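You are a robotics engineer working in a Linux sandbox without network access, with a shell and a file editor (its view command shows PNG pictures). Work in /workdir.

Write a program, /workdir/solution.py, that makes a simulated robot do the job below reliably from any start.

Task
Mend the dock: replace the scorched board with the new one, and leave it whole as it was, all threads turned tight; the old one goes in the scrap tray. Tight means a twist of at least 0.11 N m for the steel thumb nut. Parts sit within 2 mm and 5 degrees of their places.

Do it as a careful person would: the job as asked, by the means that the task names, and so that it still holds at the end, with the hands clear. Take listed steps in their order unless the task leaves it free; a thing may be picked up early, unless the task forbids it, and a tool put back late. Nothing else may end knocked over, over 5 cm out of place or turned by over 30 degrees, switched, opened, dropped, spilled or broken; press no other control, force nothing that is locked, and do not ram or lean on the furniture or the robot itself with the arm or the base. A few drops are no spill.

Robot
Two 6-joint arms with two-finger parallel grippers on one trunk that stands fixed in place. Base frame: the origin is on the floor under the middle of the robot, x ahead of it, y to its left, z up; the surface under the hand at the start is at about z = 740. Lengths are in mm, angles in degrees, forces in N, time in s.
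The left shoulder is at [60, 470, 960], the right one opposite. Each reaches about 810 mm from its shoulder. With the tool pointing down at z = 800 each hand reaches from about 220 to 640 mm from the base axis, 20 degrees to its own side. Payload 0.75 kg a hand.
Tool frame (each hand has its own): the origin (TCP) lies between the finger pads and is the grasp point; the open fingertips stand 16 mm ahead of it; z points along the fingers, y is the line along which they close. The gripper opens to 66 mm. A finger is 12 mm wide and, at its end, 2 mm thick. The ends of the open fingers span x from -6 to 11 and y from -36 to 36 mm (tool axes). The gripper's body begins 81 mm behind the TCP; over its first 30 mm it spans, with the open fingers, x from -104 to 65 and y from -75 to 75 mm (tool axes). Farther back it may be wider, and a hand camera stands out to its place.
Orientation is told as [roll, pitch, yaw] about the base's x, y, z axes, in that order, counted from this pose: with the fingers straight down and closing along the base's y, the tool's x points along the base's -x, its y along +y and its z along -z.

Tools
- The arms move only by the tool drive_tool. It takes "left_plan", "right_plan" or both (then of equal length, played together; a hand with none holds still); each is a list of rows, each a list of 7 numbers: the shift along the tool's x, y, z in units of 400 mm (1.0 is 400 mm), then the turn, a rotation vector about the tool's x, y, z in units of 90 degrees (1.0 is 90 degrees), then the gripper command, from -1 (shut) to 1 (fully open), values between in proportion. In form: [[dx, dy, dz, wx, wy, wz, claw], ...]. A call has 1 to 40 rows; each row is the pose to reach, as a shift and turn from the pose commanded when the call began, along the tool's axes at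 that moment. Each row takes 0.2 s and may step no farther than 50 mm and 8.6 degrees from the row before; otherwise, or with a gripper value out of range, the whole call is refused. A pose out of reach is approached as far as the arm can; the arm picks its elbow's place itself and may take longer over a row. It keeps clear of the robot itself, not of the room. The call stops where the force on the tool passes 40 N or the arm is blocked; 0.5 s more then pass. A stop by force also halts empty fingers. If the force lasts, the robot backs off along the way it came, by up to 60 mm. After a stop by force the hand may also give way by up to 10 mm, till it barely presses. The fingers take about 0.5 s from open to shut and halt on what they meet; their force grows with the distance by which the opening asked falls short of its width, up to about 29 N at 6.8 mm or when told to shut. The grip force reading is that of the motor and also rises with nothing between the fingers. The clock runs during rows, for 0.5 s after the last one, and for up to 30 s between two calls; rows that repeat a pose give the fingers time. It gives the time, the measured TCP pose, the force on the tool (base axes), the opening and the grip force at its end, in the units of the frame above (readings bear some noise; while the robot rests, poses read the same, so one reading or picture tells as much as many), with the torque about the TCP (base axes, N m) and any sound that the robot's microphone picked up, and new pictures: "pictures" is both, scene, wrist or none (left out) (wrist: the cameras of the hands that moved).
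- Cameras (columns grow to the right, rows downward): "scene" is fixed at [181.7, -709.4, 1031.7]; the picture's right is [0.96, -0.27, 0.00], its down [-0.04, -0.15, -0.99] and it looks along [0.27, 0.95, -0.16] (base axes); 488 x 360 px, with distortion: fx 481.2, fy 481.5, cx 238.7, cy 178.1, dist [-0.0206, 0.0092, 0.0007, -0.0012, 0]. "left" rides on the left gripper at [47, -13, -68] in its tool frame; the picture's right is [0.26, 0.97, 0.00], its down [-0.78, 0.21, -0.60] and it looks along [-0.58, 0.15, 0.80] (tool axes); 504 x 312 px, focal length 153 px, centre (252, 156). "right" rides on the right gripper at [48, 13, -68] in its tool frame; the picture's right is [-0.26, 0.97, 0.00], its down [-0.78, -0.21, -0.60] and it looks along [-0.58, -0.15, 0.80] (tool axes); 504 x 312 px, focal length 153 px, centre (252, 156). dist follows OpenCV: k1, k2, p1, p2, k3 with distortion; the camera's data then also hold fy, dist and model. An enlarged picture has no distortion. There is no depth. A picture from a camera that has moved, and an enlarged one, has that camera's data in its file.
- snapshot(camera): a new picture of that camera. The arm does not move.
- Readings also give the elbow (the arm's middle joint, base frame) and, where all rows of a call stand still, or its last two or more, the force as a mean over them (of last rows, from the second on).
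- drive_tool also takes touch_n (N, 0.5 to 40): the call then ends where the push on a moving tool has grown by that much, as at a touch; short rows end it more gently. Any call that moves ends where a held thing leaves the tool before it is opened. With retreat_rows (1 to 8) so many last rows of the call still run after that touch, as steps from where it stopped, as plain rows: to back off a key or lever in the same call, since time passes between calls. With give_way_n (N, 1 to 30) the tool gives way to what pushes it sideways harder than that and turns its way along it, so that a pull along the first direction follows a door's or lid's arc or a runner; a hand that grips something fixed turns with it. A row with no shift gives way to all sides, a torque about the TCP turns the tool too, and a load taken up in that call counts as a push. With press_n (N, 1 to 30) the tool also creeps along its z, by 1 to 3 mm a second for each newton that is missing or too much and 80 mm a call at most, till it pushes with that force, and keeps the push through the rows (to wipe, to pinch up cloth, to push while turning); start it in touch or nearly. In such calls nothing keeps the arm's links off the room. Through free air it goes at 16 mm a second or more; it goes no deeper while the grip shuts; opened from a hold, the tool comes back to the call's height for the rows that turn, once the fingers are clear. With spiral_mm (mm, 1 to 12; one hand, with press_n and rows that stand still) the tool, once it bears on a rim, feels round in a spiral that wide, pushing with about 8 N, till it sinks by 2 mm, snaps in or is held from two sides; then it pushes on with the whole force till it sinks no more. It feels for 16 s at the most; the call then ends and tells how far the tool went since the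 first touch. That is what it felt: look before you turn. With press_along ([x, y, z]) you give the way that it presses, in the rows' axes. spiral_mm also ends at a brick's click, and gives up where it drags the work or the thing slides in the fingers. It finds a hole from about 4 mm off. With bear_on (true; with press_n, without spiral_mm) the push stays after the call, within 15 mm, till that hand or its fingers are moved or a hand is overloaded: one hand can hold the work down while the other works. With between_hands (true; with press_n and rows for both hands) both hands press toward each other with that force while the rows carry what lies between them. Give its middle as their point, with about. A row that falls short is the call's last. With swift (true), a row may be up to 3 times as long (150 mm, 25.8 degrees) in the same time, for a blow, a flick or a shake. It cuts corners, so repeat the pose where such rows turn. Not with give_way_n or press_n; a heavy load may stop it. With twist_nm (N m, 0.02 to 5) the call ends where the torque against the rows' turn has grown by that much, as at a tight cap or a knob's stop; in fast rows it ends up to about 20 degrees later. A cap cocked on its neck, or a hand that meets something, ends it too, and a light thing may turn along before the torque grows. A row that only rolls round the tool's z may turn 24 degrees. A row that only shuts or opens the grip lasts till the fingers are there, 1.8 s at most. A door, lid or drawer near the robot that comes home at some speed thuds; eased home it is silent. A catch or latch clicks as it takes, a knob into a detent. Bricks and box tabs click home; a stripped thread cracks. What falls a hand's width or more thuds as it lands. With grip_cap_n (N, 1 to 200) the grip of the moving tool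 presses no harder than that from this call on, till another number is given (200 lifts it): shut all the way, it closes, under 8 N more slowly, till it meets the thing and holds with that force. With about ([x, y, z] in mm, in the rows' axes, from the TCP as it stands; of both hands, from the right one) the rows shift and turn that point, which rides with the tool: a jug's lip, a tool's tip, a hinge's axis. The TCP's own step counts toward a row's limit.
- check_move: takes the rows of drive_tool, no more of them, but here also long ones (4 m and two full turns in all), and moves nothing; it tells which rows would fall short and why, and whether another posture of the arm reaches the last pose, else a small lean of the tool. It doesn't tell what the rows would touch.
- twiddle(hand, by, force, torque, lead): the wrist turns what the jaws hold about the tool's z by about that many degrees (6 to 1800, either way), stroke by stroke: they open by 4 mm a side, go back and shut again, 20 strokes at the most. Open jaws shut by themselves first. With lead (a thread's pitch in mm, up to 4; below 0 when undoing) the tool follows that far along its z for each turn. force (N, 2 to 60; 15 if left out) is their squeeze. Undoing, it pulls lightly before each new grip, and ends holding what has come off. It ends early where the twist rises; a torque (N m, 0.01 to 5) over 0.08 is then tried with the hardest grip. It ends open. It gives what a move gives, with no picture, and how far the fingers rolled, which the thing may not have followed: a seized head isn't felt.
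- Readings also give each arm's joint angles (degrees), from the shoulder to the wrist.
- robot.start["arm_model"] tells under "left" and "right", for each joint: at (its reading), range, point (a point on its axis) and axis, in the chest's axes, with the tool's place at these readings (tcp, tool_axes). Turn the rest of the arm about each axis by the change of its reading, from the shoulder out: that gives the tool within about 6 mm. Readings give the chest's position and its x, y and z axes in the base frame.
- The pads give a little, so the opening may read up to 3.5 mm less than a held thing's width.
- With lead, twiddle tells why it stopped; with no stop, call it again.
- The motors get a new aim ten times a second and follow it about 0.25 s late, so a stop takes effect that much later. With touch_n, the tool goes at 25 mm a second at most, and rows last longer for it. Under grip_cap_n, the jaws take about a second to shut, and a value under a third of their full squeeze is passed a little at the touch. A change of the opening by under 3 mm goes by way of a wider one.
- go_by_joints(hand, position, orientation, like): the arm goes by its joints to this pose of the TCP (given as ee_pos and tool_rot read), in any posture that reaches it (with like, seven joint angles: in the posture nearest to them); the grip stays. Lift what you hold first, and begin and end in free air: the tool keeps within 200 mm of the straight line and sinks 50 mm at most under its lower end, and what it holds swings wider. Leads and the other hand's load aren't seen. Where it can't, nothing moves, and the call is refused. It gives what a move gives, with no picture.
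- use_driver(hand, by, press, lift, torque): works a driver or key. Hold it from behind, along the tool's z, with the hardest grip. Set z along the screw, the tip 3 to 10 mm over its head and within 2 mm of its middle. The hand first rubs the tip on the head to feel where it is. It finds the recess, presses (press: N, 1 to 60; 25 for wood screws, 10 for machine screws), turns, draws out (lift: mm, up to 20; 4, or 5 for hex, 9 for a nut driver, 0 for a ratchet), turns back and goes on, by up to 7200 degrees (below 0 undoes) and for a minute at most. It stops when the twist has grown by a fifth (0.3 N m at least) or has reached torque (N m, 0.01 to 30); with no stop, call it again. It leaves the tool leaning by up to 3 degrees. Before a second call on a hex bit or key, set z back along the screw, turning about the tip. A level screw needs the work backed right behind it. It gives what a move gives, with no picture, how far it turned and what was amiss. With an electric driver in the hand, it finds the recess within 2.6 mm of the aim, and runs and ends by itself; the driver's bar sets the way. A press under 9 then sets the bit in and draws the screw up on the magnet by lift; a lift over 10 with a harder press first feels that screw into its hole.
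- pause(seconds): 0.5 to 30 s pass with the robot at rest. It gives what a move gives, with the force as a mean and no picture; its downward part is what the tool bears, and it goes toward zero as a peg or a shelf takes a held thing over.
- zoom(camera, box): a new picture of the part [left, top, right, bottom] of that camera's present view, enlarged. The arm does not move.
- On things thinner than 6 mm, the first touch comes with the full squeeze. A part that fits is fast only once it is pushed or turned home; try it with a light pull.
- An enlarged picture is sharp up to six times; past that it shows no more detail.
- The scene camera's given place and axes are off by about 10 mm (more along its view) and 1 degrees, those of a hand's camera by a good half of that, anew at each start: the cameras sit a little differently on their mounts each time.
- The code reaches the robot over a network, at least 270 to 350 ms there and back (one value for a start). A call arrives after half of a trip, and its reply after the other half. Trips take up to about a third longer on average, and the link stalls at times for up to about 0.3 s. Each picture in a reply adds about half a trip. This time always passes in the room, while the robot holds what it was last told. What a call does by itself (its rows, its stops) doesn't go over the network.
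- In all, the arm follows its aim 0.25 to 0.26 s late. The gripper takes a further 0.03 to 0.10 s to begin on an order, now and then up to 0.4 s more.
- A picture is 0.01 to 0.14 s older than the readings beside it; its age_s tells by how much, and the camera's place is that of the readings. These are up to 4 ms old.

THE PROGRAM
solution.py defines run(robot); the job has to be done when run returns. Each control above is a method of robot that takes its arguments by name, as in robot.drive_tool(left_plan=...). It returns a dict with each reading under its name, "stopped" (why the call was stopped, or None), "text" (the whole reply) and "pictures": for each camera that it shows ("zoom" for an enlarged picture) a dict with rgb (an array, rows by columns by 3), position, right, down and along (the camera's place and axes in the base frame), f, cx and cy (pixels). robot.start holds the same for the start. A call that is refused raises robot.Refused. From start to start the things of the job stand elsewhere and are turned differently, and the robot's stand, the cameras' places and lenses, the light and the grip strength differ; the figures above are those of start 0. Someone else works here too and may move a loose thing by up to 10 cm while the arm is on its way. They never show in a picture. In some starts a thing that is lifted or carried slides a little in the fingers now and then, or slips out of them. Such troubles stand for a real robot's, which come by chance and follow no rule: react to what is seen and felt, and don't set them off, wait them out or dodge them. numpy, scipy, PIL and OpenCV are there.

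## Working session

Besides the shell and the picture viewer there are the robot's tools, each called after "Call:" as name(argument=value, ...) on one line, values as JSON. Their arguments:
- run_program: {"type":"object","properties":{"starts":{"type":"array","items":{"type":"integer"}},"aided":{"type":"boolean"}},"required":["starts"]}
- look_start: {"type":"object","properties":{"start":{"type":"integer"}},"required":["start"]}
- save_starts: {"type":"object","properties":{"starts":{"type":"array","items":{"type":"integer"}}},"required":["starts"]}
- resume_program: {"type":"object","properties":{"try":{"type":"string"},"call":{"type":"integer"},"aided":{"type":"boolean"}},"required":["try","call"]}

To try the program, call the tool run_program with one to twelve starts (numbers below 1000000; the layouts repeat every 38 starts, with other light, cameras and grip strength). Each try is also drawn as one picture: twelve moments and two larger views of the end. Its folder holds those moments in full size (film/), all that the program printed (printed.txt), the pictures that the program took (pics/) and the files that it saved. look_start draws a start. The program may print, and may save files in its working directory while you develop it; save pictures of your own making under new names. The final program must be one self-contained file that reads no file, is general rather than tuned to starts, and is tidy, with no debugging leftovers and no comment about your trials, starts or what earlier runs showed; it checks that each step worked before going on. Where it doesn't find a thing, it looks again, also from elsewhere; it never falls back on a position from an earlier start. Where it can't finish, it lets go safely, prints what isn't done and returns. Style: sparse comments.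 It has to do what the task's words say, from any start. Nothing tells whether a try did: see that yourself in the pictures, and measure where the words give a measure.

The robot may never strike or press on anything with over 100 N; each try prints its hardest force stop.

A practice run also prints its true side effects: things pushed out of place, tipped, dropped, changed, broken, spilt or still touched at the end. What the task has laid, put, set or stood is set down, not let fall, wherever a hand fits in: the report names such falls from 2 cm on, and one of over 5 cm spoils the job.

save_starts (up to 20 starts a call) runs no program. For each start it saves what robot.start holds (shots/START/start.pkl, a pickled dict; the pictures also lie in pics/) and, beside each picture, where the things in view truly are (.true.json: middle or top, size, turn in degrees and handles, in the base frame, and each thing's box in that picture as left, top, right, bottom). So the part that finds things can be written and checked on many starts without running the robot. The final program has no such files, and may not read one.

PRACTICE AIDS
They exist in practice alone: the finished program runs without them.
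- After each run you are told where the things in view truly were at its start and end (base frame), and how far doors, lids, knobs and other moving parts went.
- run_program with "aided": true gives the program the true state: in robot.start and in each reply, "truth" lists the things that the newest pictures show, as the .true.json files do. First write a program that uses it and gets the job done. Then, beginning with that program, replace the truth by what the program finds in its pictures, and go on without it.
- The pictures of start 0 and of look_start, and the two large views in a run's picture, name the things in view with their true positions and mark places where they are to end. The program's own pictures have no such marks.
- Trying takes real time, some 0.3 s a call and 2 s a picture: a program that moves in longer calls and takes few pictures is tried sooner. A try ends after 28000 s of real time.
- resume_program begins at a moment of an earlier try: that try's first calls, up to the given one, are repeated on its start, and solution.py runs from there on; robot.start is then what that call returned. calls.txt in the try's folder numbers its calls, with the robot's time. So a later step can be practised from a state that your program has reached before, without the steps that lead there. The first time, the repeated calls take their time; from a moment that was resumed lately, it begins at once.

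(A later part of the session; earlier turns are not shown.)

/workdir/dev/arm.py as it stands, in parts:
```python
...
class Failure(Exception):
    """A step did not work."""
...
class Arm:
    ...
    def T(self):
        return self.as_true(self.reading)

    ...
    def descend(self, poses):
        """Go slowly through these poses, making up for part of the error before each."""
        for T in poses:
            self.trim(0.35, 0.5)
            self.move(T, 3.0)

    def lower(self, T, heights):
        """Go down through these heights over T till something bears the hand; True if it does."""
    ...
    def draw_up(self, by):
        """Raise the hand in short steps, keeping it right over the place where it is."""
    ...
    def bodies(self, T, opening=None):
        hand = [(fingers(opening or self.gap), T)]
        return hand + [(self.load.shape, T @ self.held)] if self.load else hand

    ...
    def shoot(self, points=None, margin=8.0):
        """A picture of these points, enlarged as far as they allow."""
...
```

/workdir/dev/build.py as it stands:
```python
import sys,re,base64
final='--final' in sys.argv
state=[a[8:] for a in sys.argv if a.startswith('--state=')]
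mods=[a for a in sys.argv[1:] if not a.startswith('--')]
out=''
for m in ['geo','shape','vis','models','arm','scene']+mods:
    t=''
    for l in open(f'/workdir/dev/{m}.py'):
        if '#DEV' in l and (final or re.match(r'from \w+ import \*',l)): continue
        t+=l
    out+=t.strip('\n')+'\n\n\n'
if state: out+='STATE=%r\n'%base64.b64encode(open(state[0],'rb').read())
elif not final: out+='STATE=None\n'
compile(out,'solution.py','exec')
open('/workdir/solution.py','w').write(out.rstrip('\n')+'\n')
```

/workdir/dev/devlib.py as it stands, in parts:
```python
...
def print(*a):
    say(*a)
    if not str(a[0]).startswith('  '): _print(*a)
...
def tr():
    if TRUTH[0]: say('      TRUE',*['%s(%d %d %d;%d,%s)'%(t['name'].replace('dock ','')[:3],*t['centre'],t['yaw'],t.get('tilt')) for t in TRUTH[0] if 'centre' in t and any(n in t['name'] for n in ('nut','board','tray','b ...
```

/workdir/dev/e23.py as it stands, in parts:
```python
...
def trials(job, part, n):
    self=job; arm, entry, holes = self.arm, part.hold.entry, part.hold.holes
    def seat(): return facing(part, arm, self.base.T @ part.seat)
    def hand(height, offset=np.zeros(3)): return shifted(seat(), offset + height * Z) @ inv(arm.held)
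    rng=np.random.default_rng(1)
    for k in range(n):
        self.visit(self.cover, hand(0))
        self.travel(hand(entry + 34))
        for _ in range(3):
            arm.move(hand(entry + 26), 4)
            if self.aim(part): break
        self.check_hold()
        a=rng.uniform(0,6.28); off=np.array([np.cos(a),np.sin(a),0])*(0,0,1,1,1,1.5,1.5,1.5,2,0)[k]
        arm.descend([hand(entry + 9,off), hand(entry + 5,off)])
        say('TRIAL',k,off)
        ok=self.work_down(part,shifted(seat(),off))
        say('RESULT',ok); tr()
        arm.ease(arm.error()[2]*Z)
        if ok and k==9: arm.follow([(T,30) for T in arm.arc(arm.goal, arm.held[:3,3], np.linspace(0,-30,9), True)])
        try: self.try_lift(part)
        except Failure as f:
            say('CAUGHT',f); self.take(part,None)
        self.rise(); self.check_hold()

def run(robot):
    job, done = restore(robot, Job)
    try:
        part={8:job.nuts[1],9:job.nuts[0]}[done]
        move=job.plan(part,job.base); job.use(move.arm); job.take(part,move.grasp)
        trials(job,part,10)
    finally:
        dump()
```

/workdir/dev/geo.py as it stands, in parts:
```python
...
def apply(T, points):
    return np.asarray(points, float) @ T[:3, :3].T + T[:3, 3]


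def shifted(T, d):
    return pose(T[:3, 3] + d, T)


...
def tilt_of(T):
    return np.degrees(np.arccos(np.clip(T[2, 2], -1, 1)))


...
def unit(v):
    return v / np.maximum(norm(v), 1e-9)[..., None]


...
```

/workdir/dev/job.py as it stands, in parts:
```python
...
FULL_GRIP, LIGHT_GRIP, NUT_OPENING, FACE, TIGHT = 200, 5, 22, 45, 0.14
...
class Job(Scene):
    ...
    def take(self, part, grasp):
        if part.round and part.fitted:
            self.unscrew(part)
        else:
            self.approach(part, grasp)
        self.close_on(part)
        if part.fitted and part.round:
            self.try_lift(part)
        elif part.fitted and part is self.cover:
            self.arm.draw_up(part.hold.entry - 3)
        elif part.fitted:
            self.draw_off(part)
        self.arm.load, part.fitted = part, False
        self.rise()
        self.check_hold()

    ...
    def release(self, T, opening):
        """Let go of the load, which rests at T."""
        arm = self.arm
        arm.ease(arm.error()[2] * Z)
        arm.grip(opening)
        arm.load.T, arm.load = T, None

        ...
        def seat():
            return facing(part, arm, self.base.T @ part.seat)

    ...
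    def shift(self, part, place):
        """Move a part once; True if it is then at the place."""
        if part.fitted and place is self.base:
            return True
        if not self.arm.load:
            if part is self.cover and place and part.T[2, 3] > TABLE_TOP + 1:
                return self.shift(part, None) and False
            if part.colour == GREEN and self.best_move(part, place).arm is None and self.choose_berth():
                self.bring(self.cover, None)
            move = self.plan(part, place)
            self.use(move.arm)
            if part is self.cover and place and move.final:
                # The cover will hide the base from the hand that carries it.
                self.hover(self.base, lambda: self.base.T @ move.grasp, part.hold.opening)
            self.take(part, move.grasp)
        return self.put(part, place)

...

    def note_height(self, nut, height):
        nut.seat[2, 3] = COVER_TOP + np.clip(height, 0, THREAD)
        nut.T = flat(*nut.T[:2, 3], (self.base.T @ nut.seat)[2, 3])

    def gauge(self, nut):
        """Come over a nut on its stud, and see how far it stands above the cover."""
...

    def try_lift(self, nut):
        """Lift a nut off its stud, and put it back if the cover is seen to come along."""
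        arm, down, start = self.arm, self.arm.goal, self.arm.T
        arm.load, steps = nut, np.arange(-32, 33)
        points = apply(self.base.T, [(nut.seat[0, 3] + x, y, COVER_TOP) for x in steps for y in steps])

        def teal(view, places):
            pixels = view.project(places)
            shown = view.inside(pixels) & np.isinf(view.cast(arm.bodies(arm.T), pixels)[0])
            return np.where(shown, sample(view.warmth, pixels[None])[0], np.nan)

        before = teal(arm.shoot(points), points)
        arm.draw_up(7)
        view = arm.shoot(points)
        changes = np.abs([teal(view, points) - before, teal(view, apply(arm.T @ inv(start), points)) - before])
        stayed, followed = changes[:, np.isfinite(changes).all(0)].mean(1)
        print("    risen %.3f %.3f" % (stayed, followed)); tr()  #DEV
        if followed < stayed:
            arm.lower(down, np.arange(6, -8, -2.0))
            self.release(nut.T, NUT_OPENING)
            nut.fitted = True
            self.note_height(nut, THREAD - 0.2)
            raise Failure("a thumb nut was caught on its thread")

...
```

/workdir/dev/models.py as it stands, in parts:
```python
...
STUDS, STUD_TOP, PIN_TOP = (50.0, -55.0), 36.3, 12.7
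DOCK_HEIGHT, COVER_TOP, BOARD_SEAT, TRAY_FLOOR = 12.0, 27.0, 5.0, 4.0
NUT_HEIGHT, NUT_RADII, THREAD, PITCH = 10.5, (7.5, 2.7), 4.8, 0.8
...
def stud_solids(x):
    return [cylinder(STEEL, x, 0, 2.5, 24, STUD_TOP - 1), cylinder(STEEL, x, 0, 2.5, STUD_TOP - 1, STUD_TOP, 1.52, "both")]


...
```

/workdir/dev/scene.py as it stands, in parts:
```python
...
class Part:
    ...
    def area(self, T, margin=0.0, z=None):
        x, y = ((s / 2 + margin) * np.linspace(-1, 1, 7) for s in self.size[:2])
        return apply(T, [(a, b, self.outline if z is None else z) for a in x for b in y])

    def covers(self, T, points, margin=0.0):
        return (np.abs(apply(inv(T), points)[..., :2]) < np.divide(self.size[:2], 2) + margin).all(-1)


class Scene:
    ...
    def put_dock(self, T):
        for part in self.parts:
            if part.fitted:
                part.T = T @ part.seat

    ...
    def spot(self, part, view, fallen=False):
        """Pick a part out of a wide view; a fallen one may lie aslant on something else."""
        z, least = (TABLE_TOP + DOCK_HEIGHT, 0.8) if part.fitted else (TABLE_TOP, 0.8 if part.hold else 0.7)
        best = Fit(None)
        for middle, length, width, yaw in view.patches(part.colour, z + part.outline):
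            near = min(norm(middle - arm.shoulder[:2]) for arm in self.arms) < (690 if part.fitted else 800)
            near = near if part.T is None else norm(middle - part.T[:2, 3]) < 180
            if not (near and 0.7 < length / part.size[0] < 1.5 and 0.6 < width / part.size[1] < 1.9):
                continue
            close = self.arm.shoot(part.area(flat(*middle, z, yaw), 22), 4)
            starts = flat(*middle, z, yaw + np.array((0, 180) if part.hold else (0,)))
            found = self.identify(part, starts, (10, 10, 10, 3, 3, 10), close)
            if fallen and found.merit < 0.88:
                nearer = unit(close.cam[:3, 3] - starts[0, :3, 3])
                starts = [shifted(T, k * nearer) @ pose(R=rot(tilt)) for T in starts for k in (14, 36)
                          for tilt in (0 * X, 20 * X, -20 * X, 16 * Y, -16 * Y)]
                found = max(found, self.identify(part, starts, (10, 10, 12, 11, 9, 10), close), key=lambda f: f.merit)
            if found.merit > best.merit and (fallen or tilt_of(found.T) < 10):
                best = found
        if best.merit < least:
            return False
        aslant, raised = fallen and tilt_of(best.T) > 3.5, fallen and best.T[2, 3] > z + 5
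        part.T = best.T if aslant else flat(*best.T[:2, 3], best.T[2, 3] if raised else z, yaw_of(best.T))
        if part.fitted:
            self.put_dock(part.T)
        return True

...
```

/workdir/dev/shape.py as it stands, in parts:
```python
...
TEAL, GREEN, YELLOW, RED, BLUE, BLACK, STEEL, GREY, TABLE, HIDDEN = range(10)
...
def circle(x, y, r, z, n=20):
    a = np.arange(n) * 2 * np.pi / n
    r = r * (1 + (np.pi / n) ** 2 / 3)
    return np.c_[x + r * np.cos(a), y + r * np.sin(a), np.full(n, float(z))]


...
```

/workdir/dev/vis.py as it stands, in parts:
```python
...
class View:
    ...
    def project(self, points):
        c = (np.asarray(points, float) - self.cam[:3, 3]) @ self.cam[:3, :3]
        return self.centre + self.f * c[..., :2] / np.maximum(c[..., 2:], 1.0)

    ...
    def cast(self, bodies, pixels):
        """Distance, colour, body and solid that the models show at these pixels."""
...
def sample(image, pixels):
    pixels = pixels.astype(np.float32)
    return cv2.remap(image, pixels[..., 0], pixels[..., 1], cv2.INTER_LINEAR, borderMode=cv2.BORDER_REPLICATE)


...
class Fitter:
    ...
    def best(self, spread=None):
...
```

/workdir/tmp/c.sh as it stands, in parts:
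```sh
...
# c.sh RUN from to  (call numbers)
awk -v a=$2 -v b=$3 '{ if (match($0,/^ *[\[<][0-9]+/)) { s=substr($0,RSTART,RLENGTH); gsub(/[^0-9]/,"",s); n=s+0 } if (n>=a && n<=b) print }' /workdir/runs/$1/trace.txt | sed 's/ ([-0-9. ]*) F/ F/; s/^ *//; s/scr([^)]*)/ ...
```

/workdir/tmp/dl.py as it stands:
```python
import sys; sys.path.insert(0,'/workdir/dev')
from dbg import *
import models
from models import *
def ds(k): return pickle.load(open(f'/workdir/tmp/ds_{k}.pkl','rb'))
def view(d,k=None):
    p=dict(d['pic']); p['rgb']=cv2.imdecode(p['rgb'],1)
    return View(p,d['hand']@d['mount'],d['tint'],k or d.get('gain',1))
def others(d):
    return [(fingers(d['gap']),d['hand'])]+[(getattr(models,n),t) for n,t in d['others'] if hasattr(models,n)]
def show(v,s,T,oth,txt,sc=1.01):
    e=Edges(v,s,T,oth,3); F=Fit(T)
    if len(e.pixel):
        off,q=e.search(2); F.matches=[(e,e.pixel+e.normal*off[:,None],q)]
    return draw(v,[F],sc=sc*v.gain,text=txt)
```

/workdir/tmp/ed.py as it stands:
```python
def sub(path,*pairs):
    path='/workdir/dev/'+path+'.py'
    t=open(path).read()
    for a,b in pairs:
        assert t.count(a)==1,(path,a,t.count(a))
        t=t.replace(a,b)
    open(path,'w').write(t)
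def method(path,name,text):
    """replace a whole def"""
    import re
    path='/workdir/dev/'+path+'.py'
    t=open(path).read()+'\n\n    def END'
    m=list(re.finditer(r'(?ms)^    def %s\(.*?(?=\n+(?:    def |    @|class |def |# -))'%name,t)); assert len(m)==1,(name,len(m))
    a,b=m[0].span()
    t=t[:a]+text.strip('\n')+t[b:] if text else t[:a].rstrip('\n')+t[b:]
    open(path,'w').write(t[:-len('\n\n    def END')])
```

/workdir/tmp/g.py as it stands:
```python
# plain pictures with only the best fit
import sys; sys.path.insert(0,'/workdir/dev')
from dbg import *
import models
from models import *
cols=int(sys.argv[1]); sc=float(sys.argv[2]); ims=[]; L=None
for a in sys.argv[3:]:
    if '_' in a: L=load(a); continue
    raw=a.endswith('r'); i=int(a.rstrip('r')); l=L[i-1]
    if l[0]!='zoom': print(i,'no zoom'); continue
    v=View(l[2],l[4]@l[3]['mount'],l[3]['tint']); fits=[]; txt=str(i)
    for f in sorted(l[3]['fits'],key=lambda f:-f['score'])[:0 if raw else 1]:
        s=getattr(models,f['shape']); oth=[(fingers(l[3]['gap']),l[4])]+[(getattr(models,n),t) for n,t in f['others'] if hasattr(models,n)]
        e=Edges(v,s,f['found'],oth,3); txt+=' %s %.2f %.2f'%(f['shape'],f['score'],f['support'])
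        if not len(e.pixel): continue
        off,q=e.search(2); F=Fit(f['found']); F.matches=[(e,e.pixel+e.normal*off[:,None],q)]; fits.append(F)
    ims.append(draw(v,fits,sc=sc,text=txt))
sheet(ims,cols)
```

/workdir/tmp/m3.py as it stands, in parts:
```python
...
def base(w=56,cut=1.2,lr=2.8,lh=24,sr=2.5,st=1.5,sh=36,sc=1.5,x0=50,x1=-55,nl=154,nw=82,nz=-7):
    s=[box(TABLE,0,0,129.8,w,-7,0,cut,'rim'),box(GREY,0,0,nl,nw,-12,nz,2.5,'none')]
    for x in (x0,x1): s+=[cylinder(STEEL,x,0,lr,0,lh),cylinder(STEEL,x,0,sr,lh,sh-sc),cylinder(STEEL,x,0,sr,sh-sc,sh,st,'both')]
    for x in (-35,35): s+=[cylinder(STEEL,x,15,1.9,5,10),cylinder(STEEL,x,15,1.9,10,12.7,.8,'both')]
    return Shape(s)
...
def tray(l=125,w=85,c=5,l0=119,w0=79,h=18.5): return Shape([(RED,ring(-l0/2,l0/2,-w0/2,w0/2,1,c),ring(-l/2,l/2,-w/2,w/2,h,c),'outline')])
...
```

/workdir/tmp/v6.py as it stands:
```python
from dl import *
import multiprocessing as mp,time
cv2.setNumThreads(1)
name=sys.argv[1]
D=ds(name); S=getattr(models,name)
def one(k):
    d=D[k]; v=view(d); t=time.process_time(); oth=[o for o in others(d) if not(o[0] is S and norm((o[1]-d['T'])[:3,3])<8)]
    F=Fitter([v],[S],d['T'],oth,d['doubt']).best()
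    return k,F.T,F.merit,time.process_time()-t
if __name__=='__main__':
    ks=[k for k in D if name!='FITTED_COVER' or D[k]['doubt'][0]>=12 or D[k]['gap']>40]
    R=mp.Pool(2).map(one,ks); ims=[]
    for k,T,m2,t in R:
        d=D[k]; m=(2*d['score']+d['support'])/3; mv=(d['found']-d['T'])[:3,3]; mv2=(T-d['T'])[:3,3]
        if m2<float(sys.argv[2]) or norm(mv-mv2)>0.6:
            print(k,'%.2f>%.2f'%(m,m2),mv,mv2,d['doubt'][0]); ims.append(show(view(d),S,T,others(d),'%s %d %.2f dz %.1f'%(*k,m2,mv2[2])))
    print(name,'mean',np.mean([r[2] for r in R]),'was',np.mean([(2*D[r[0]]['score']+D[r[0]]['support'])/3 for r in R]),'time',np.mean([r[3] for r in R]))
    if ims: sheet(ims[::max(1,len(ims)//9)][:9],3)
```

```bash
cd /workdir; cat > tmp/t.sh <<'E'
grep "TRIAL\|lands\|rests\|RESULT\|risen\|CAUGHT\|gauge" /workdir/runs/$1/trace.txt | sed 's/  */ /g; s/, /,/g; s/\[\[/[/; s/\]\]/]/; s/ at / /' | tr '\n' '|' | sed 's/TRIAL/\nTRIAL/g'; echo
E
bash tmp/t.sh 046_start133; grep -A1 risen runs/046_start133/trace.txt | grep -o "cov([^)]*) ste([^)]*)"; n=$(grep -n "TRIAL 9" runs/046_start133/trace.txt | cut -d: -f1); tail -n +$n runs/046_start133/trace.txt | sed 's/ ([-0-9. ]*) F/ F/' | cut -c1-140 | tail -40
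```

```text
TRIAL 0 [-0. -0. 0.]| lands [0.2,-1.0,2.8] 0| rests [1.2,-2.8,3.6]| lands [-0.4,1.5,3.4] 0| rests [1.7,-0.1,-1.1]|RESULT True| risen 0.018 0.038|
TRIAL 1 [ 0. -0. 0.]| lands [1.0,0.5,-0.3] 0| rests [0.6,0.0,-0.3]|RESULT True| risen 0.021 0.075|
TRIAL 2 [0.62 0.79 0. ]| lands [1.4,-0.4,-0.1] 0| rests [0.9,-0.8,-0.2]|RESULT True| risen 0.020 0.045|
TRIAL 3 [ 0.95 -0.32 0. ]| lands [0.1,1.5,0.2] 0| rests [-0.6,0.9,-0.1]|RESULT True| risen 0.013 0.036|
TRIAL 4 [-0.38 0.93 0. ]| lands [1.2,0.3,-0.1] 0| rests [0.5,-0.4,0.1]|RESULT True| risen 0.019 0.043|
TRIAL 5 [-1.33 0.7 0. ]| lands [0.9,0.8,4.7] 0| rests [1.7,-0.7,0.1]|RESULT True| risen 0.014 0.042|
TRIAL 6 [ 0.7 -1.33 0. ]| lands [0.7,1.3,0.5] 0| rests [0.1,0.7,0.4]|RESULT True| risen 0.015 0.044|
TRIAL 7 [-1.26 0.81 0. ]| lands [2.0,-0.1,0.7] 0| rests [1.4,-0.2,0.6]|RESULT True| risen 0.020 0.049|
TRIAL 8 [-1.9 -0.61 0. ]| lands [2.6,1.4,1.1] 0| rests [2.0,1.0,0.9]|RESULT True| risen 0.017 0.042|
TRIAL 9 [0. 0. 0.]| lands [1.5,-1.3,4.7] 0| rests [1.6,-2.2,4.5]| lands [-1.8,0.6,4.4] 0| rests [3.0,-4.0,4.8]| lands [-0.5,1.4,4.2] 1| rests [0.6,-0.1,0.2]|RESULT True| risen 0.040 0.048|
cov(530 96 768;-90,0) ste(529 150 796;-31,2)
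cov(529 96 768;-90,0) ste(531 149 800;-31,0)
cov(529 96 768;-90,0) ste(530 150 797;-31,0)
cov(529 96 768;-90,0) ste(527 150 797;-31,0)
cov(529 96 768;-90,0) ste(529 150 799;-13,1)
cov(529 96 768;-90,0) ste(529 150 797;-12,0)
cov(529 96 768;-90,0) ste(530 149 797;-11,1)
cov(529 96 768;-90,0) ste(529 149 798;-10,2)
cov(529 96 768;-90,0) ste(529 150 799;-10,2)
cov(528 95 774;-89,5) ste(528 148 799;-40,4)
  [924] 1223.3 l (534.6 145.8 792.1) e(1.0 0.4 -0.1) F(5.7 -3.6 4.0) Tz 0.0 q7 5.3 gap 12.7
  [925] 1224.5 l (533.6 146.5 792.0) e(-1.0 0.8 -2.2) F(-0.3 0.0 -1.2) Tz 0.0 q7 5.3 gap 12.7
  [926] 1225.8 l (533.6 146.4 793.1) e(-1.0 0.6 -3.1) F(5.7 -4.2 -3.1) Tz -0.01 q7 5.3 gap 12.7
  [927] 1227.4 l (528.5 149.0 793.8) e(-1.1 -2.0 -1.0) F(2.8 -2.2 -3.1) Tz 0.02 q7 5.1 gap 12.7
  [928] 1228.4 l (528.8 149.8 793.8) e(-0.9 -1.2 -1.0) F(2.2 -2.0 -1.1) Tz 0.0 q7 5.1 gap 12.7
  [929] 1229.5 l (528.7 149.9 793.8) e(-1.0 -1.1 -1.0) F(2.7 -2.8 -0.3) Tz 0.03 q7 5.1 gap 12.7
  [930] 1230.5 l (528.8 150.8 793.8) e(-0.9 -0.2 -1.0) F(0.3 -1.5 -2.0) Tz 0.03 q7 5.2 gap 12.7
  [931] 1231.5 l (528.9 150.9 793.9) e(-0.8 -0.1 -0.9) F(1.7 -0.6 -1.6) Tz 0.0 q7 5.2 gap 12.7
  [932] 1232.5 l (529.6 152.0 794.2) e(-0.1 1.0 -0.6) F(-2.1 1.2 -0.9) Tz 0.0 q7 5.2 gap 12.7
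  [933] 1233.5 l (530.4 151.8 794.0) e(0.8 0.8 -0.8) F(6.3 -4.3 -0.3) Tz -0.02 q7 5.2 gap 12.7
  [934] 1234.5 l (530.3 151.9 794.0) e(0.7 0.9 -0.8) F(5.6 -4.0 -0.6) Tz 0.02 q7 5.2 gap 12.7
  [935] 1235.6 l (530.0 152.2 793.9) e(0.4 1.2 -0.9) F(1.1 0.5 -1.0) Tz 0.0 q7 4.9 gap 12.7
  [936] 1236.6 l (530.0 152.1 794.1) e(0.4 1.1 -0.7) F(0.3 -0.8 -1.4) Tz 0.0 q7 4.9 gap 12.7
  [937] 1237.6 l (529.8 152.2 794.2) e(0.1 1.2 -0.6) F(-1.5 0.4 -1.3) Tz -0.06 q7 4.9 gap 12.7
  [938] 1238.6 l (530.2 151.6 793.0) e(0.5 0.6 -1.9) F(4.5 -2.5 -0.4) Tz -0.03 q7 5.3 gap 12.7
  [939] 1239.7 l (530.2 151.6 793.1) e(0.5 0.6 -1.8) F(3.3 -1.7 -1.4) Tz -0.04 q7 5.3 gap 12.7
  [940] 1240.9 l (529.8 151.0 793.1) e(0.2 0.0 0.2) F(-1.1 0.6 0.7) Tz 0.0 q7 5.1 gap 12.7
  [941] 1242.1 l (530.1 150.8 791.5) e(0.5 -0.2 0.7) F(-5.9 3.2 4.2) Tz -0.01 q7 5.4 gap 12.7
  [942] 1243.3 l (530.1 150.7 791.5) e(0.5 -0.3 2.7) F(-4.6 3.2 5.8) Tz -0.01 q7 5.4 gap 12.7
    lands at [[-0.5, 1.4, 4.2]] 1
  [943] 1244.6 l (531.2 149.8 788.0) e(0.7 -0.6 -1.1) F(-0.8 1.3 1.8) Tz 0.01 q7 5.4 gap 12.7
  [944] 1245.9 l (531.6 149.8 787.7) e(1.1 -0.6 0.6) F(-0.7 1.3 3.0) Tz 0.02 q7 5.4 gap 12.7
  [945] 1247.2 l (532.0 149.5 787.6) e(1.5 -0.9 2.5) F(0.4 0.8 7.4) Tz -0.02 q7 5.4 gap 12.7
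    <946> NUT 1.00 1.00 at (530.3 149.9 784.0) -33.9 tilt 0.1 moved (0.1 -0.0 -0.2) (0.4 0.6 0.0)
    rests at [[0.6, -0.1, 0.2]]
RESULT True
      TRUE cov(529 96 768;-90,0) ste(530 150 789;-10,0) ste(403 271 745;-28,0) sco(403 148 752;-130,0) bas(530 95 766;-90,0) scr(403 148 750
  [947] 1248.7 l (532.1 149.4 787.6) e(1.5 -1.0 -0.2) F(4.9 -3.0 2.3) Tz -0.02 q7 5.4 gap 12.7
  [948] 1251.3 l (531.0 148.5 788.0) e(1.1 -1.6 -0.6) F(0.8 -0.5 -0.8) Tz 0.03 q7 -28.5 gap 12.7
  [950] 1253.1 l (530.1 149.5 789.6) e(0.6 1.2 -1.0) F(-3.0 1.8 -4.9) Tz 0.06 q7 -28.8 gap 12.7
  [951] 1254.3 l (530.1 149.4 789.9) e(0.6 1.1 -2.7) F(2.7 -1.6 -4.8) Tz 0.02 q7 -28.8 gap 12.7
  [952] 1255.5 l (530.1 149.2 790.5) e(0.6 0.9 -4.1) F(1.8 -1.1 -7.2) Tz 0.0 q7 -28.8 gap 12.7
  [953] 1256.8 l (529.8 149.3 791.0) e(0.3 1.0 -5.6) F(2.8 -0.7 -7.8) Tz 0.01 q7 -28.8 gap 13.0
  [954] 1258.2 l (528.3 149.0 793.7) e(-1.1 0.7 -4.9) F(3.4 -1.8 -4.7) Tz -0.02 q7 -27.9 gap 13.0
  [955] 1259.4 l (528.3 148.4 794.8) e(-1.2 0.2 -5.8) F(5.1 -3.1 -6.0) Tz 0.01 q7 -27.9 gap 12.7
  [956] 1260.6 l (529.5 146.8 797.6) e(-0.0 -1.4 -5.0) F(8.5 -5.2 -5.1) Tz -0.01 q7 -28.4 gap 13.0
    risen 0.040 0.048
      TRUE cov(528 95 774;-89,5) ste(528 148 799;-40,4) ste(403 271 745;-28,0) sco(403 148 752;-130,0) bas(529 95 772;-89,5) scr(403 148 750
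  [958] 1262.6 l (529.1 146.2 805.1) e(-0.3 -2.0 -6.8) F(2.3 -1.9 -5.9) Tz 0.02 q7 -28.3 gap 13.0
    <959> NUT 0.89 0.87 at (527.8 146.3 800.3) -64.4 tilt 4.7 moved (0.4 -0.6 -1.5) (4.7 2.3 0.0)
```

```bash
cd /workdir/dev; grep -B9 "risen" ../runs/046_start133/trace.txt | head -12 | cut -c1-100; python3 ../tmp/g.py 2 1.3 046_start133 949r 957r
```

```text
    rests at [[1.7, -0.1, -1.1]]
RESULT True
      TRUE cov(530 96 768;-90,0) ste(530 150 789;-31,0) ste(403 271 745;-28,0) sco(403 148 752;-130,
  [614] 887.3 l (532.5 149.5 786.5) e(1.9 0.7 0.0) (0.1 -0.3 0.1) F(1.4 -1.8 0.6) Tz -0.04 q7 5.6 ga
  [616] 889.1 l (531.9 149.6 786.6) e(0.4 0.7 -1.9) (0.2 -0.2 0.0) F(0.0 0.6 -3.0) Tz 0.02 q7 5.5 ga
  [617] 890.3 l (530.5 149.8 787.8) e(-1.0 0.9 -2.7) (0.5 0.2 -0.1) F(6.4 -4.0 -3.3) Tz 0.01 q7 5.3 
  [618] 891.5 l (531.5 149.2 790.7) e(-0.0 0.3 -1.8) (0.2 -0.1 -0.2) F(6.4 -3.6 -1.4) Tz -0.03 q7 5.
  [619] 892.8 l (531.7 149.0 792.3) e(0.2 0.1 -2.2) (0.2 -0.2 -0.2) F(3.8 -2.4 -3.0) Tz 0.01 q7 5.3 
  [620] 894.0 l (531.2 149.5 793.7) e(-0.2 0.6 -2.8) (0.3 -0.0 -0.2) F(2.5 -1.8 -3.8) Tz 0.01 q7 5.3
    risen 0.018 0.038
--
    rests at [[0.6, 0.0, -0.3]]
```

View /workdir/tmp/a.png

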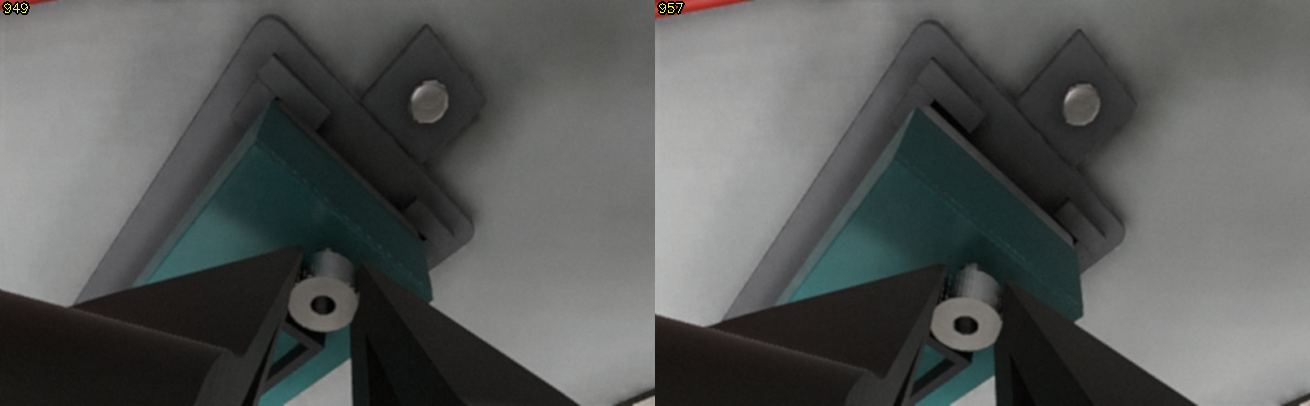

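```bash
cd /workdir/tmp; cat > e.py <<'E'
from ed import *
method('job','try_lift','''
    def try_lift(self, nut):
        """Lift a nut till its stud shows under it, and put it back if the dock comes along instead."""
        arm, down, arm.load = self.arm, self.arm.goal, nut
        arm.draw_up(self.base.T[2, 3] + STUD_TOP + 8.5 - (arm.T @ arm.held)[2, 3])
        stud = np.vstack([circle(nut.seat[0, 3], 0, 1.6, z) for z in np.arange(COVER_TOP, STUD_TOP)])
        view = arm.shoot(apply(self.base.T, stud), 20)
        pixels = view.project(apply(self.base.T, stud))
        shown = np.isinf(view.cast(arm.bodies(arm.T), pixels)[0])
        teal = sample(view.colour[TEAL], pixels[None])[0] > 0.35
        print("    risen", shown.sum(), (shown & teal).sum()); tr()  #DEV
        if (shown & teal).sum() > 0.65 * shown.sum():
            arm.descend([shifted(down, height * Z) for height in (9, 6)])
            arm.lower(down, np.arange(4, -9, -2.0))
            self.release(nut.T, NUT_OPENING)
            nut.fitted = True
            self.note_height(nut, THREAD - 0.2)
            raise Failure("a thumb nut was caught on its thread")
''')
method('job','note_height','''
    def note_height(self, nut, height):
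        nut.seat[2, 3] = COVER_TOP + np.clip(height, 0, THREAD)
        self.put_dock(self.base.T)
''')
sub('e23',('''if ok and k==9:''','''if ok and k in (1,3):'''),('''(0,0,1,1,1,1.5,1.5,1.5,2,0)''','(0,1,1.5,0,2,2,1,1)'),('part,10)','part,8)'))
E
python3 e.py; cd ../dev; python3 build.py devlib job e23 --state=../runs/043_start150/state_760.pkl
```

```text
(no output)
```

Call:
resume_program(try="043_start150", call=760, aided=true)

```text
start 150: the program ran to its end; ended at 1703 s after 441 calls; force stops 0; side effects: dock nut is still touched; picture: runs/047_start150/film.png
truly, at the start (base frame, mm): new board middle [316.0, -125.0, 748.0], turned -168.0 degrees; dock cover middle [330.0, 95.0, 768.0], turned -90.0 degrees; steel thumb nut middle [330.0, 150.0, 784.0], turned -90.0 degrees; steel thumb nut middle [330.0, 45.0, 784.0], turned -90.0 degrees; scrap tray top [439.0, 197.0, 744.0], turned -76.0 degrees; scrap tray middle [439.0, 197.0, 750.0], turned -76.0 degrees; dock base middle [330.0, 95.0, 766.0], turned -90.0 degrees; dock leaflet middle [657.0, 49.0, 873.0], turned -79.0 degrees
truly, at the end (base frame, mm): dock cover middle [333.0, 82.0, 771.0], turned -96.0 degrees; steel thumb nut middle [339.0, 137.0, 785.0], turned -78.0 degrees; steel thumb nut middle [329.0, 34.0, 817.0], turned 124.0 degrees; scorched board middle [439.0, 195.0, 752.0], turned -77.0 degrees; scrap tray top [439.0, 197.0, 744.0], turned -76.0 degrees; dock base middle [333.0, 82.0, 769.0], turned -96.0 degrees; scrap tray middle [439.0, 197.0, 750.0], turned -76.0 degrees; middle frame middle [440.0, -430.0, 751.0], turned -92.0 degrees; dock leaflet middle [657.0, 49.0, 873.0], turned -79.0 degrees; screen unit middle [570.0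, -440.0, 746.0], turned -88.0 degrees; back shell middle [445.0, -650.0, 763.0], turned -90.0 degrees
```

```bash
cd /workdir; bash tmp/t.sh 047_start150; grep -A1 "risen\|RESULT\|gauge" runs/047_start150/trace.txt | grep -o "risen\|RESULT\|gauge\|cov([^)]*)" | tr '\n' ' '; n=$(grep -n "TRIAL 1" runs/047_start150/trace.txt | cut -d: -f1); tail -n +$n runs/047_start150/trace.txt | sed 's/ ([-0-9. ]*) F/ F/' | cut -c1-130 | sed -n '/RESULT/,$p' | head -30
```

```text
TRIAL 0 [-0. -0. 0.]| lands [0.8,1.2,-0.9] 0| rests [0.6,0.3,-0.6]|RESULT True| risen 128 128|CAUGHT a thumb nut was caught on its thread| gauge 4.8 of 4.6| gauge 5.0 of 4.7| risen 130 61|
TRIAL 1 [ 0.95 -0.31 0. ]| lands [-0.6,0.2,-0.6] 0| rests [-0.7,-0.6,-0.0]|RESULT True| risen 47 47|CAUGHT a thumb nut was caught on its thread| gauge 5.2 of 4.6| gauge 4.8 of 4.7| risen 160 0|
TRIAL 2 [0.93 1.18 0. ]| lands [0.4,0.3,4.0] 0| rests [2.7,-3.3,4.0]| lands [-3.2,1.6,4.0] 0| rests [-0.4,-2.4,-0.1]|RESULT True| risen 189 116|
TRIAL 3 [ 0. -0. 0.]| lands [-0.9,-0.2,-0.2] 0| rests [-1.1,-0.8,0.3]|RESULT True| risen 73 73|CAUGHT a thumb nut was caught on its thread| gauge 5.0 of 4.6| gauge 4.7 of 4.7| risen 57 0|
TRIAL 4 [-0.76 1.85 0. ]| lands [0.3,0.4,3.6] 0| rests [0.9,-2.7,0.2]|RESULT True| risen 160 81|
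TRIAL 5 [-1.77 0.93 0. ]| lands [0.1,-0.2,3.7] 0| rests [0.7,-2.6,0.2]|RESULT True| risen 152 71|
TRIAL 6 [ 0.47 -0.88 0. ]| lands [-0.7,1.3,0.1] 0| rests [-0.7,0.5,0.3]|RESULT True| risen 103 0|
TRIAL 7 [-0.84 0.54 0. ]| lands [-0.7,0.7,-0.2] 0| rests [-0.7,-0.4,0.3]|RESULT True| risen 18 0|
RESULT cov(329 95 768;-90,0) risen cov(330 91 778;-88,8) gauge cov(329 91 770;-90,2) gauge cov(329 92 770;-90,2) risen cov(329 91 771;-91,2) RESULT cov(329 92 771;-91,2) risen cov(329 89 779;-91,9) gauge cov(329 89 771;-90,2) gauge cov(329 89 771;-90,2) risen cov(329 89 771;-90,2) RESULT cov(329 89 771;-90,2) risen cov(329 86 771;-91,2) RESULT cov(329 87 771;-91,2) risen cov(330 84 780;-92,10) gauge cov(331 85 771;-91,2) gauge cov(330 85 771;-91,2) risen cov(330 85 771;-91,2) RESULT cov(330 85 771;-91,2) risen cov(332 83 771;-93,2) RESULT cov(331 83 771;-93,1) risen cov(333 81 771;-95,2) RESULT cov(333 82 771;-95,2) risen cov(333 81 771;-95,2) RESULT cov(332 82 771;-95,2) risen cov(333 82 771;-96,2) RESULT True
      TRUE cov(329 92 771;-91,2) ste(330 147 785;-74,2) ste(328 43 793;-55,2) sco(439 195 752;-77,0) bas(329 92 769;-91,2) scr(439
  [878] 1298.7 l (329.3 47.7 783.4) e(-0.5 -0.2 -0.3) F(1.4 -0.5 1.0) Tz -0.01 q7 26.5 gap 13.0
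  [879] 1301.5 l (327.2 46.5 783.4) e(-1.2 0.2 -0.2) F(-0.4 0.4 -1.1) Tz -0.01 q7 -2.1 gap 13.0
  [880] 1302.7 l (327.1 46.3 783.4) e(-0.1 -0.2 -2.2) F(2.5 -4.2 -4.1) Tz -0.03 q7 -2.2 gap 13.0
  [881] 1304.0 l (327.2 46.3 783.9) e(-0.1 -0.2 -3.7) F(3.5 -5.8 -5.2) Tz 0.01 q7 -1.6 gap 13.0
  [882] 1305.4 l (327.1 46.5 785.9) e(-0.1 0.0 -3.7) F(3.4 -4.1 -5.0) Tz -0.01 q7 -1.5 gap 13.0
  [883] 1306.7 l (326.8 46.3 787.3) e(-0.4 -0.2 -4.3) F(2.9 -4.1 -6.1) Tz -0.02 q7 -2.0 gap 13.0
  [884] 1308.0 l (326.6 46.6 789.4) e(-0.6 0.1 -4.2) F(3.4 -4.3 -6.1) Tz -0.01 q7 -2.0 gap 13.2
  [885] 1309.2 l (326.1 47.8 791.2) e(-1.1 1.3 -4.4) F(1.1 -2.5 -5.2) Tz 0.02 q7 -1.5 gap 13.2
  [886] 1310.5 l (326.4 47.2 792.7) e(-0.8 0.7 -4.9) F(-0.1 -0.1 -5.9) Tz 0.0 q7 -1.5 gap 13.0
  [887] 1311.8 l (326.8 46.8 794.6) e(-0.5 0.3 -5.0) F(1.2 -1.5 -6.2) Tz 0.01 q7 -1.9 gap 13.2
  [888] 1313.1 l (326.9 46.6 797.3) e(-0.4 0.1 -4.3) F(0.8 -2.2 -6.3) Tz 0.0 q7 -1.9 gap 13.2
    risen 47 47
      TRUE cov(329 89 779;-91,9) ste(329 146 787;-73,9) ste(327 43 807;-86,9) sco(439 195 752;-77,0) bas(329 89 777;-91,9) scr(439
  [890] 1315.3 l (328.7 43.9 794.7) e(0.4 -2.4 2.1) F(-0.1 0.4 0.6) Tz 0.0 q7 -2.0 gap 13.0
  [891] 1316.4 l (327.9 44.2 790.2) e(-0.5 -2.2 0.6) F(-0.5 2.2 0.7) Tz 0.04 q7 -1.8 gap 13.2
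  [892] 1317.8 l (327.6 44.4 788.9) e(-0.8 -1.9 1.3) F(-1.3 -0.1 0.2) Tz 0.0 q7 -1.7 gap 13.0
  [893] 1319.0 l (328.1 44.5 786.6) e(-0.3 -1.8 1.0) F(-0.8 0.2 1.4) Tz 0.01 q7 -1.7 gap 13.0
  [894] 1320.3 l (328.4 44.0 784.7) e(0.0 -2.4 1.1) F(-0.1 -0.1 0.7) Tz 0.02 q7 -1.7 gap 13.0
  [895] 1321.7 l (328.7 43.9 784.0) e(0.3 -2.5 2.4) F(0.4 -0.4 2.7) Tz -0.01 q7 -1.7 gap 13.0
  [896] 1322.9 l (329.0 43.7 783.8) e(0.6 -2.6 4.2) F(-0.4 0.4 6.9) Tz -0.04 q7 -1.7 gap 13.0
  [897] 1324.0 l (328.9 43.6 783.7) e(0.5 -2.7 -0.1) F(3.0 -6.1 -0.5) Tz 0.0 q7 -1.9 gap 13.0
  [898] 1325.4 l (329.7 44.8 783.4) e(1.3 -1.5 -0.4) F(2.9 -4.3 -0.4) Tz 0.0 q7 -2.0 gap 22.0
CAUGHT a thumb nut was caught on its thread
  [899] 1326.7 l (329.6 44.9 783.5) e(1.2 -1.4 -0.3) F(2.3 -5.2 -0.7) Tz 0.01 q7 -2.0 gap 22.0
  [900] 1329.2 l (330.4 45.1 816.6) e(2.0 -1.2 0.6) F(-0.7 -0.5 -3.4) Tz 0.0 q7 -2.0 gap 22.0
  [901] 1330.3 l (328.0 48.8 837.6) e(1.0 0.2 1.6) F(3.7 -7.1 -0.5) Tz 0.0 q7 4.5 gap 22.0
    <902> FITTED_COVER 0.98 0.98 at (328.0 98.3 751.6) -91.3 tilt 0.3 moved (-0.0 -1.9 -0.4) (0.2 0.2 1.1)
  [903] 1332.0 l (328.3 47.0 819.0) e(-0.1 0.8 0.7) F(-0.4 1.2 1.5) Tz 0.0 q7 4.3 gap 22.0
```

```bash
cd /workdir/tmp; cat > e.py <<'E'
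from ed import *
sub('job',('STUD_TOP + 8.5 -','STUD_TOP + 10 -'),('> 0.65 * shown.sum():','> 0.85 * shown.sum():'),
('''            arm.descend([shifted(down, height * Z) for height in (9, 6)])
            arm.lower(down, np.arange(4, -9, -2.0))
''','''            # Tipping has drawn the dock off the far stops of its holder.
            down = shifted(down, 2.5 * unit((self.base.T - nut.T)[:3, 3] * (1, 1, 0)))
            arm.descend([shifted(down, height * Z) for height in (11, 8, 6)])
            arm.lower(down, np.arange(4, -9, -2.0))
'''),
('''        if not self.arm.load:
            if part is self.cover''','''        if not self.arm.load:
            if place is self.tray and place.covers(place.T, part.area(part.T)).all():
                return True
            if part is self.cover'''))
sub('scene',('''        aslant, raised = fallen and tilt_of(best.T) > 3.5, fallen and best.T[2, 3] > z + 5
''','''        if part.colour == GREEN and self.tray.T is not None:
            z += TRAY_FLOOR * self.tray.covers(self.tray.T, best.T[:3, 3], -15)
        aslant, raised = fallen and tilt_of(best.T) > 3.5, fallen and best.T[2, 3] > z + 5
'''))
sub('models',('''STUD_TOP, 1.52, "both")]''','''STUD_TOP, 1.52)]'''))
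E
python3 e.py; python3 v6.py COVER 0.8 | tail -20
```

```text
('040_start35', 323) 0.77>0.70 [ 0.26 -1.7   1.14] [ 0.26 -1.89  1.12] 2
('040_start35', 328) 0.77>0.67 [ 0.01  1.63 -0.04] [ 0.01 -0.2  -0.09] 2
('040_start35', 426) 0.13>0.17 [ 10.82 -11.51   1.48] [ 10.89 -11.6    1.37] 12.0
('040_start35', 427) 0.49>0.90 [ 37.24 -56.2    4.45] [ 41.52 -78.39   0.19] 24.0
('040_start35', 496) 0.71>0.79 [ 0.03 -0.02 -0.01] [ 0.03 -0.08 -0.03] 2
('040_start35', 509) 0.70>0.79 [-0.    0.32  0.01] [0.   0.28 0.  ] 2
('040_start35', 518) 0.71>0.78 [0.   0.19 0.03] [-0.    0.12  0.01] 2
('040_start35', 522) 0.74>0.80 [0.01 0.13 0.03] [0.01 0.08 0.  ] 2
('040_start35', 528) 0.69>0.76 [ 0.    0.19 -0.  ] [ 0.01  0.12 -0.02] 2
('040_start35', 544) 0.77>0.72 [0.01 0.14 0.05] [0.02 0.04 0.01] 2
COVER mean 0.9229906942623878 was 0.9075298738889761 time 0.3757528713888888
```

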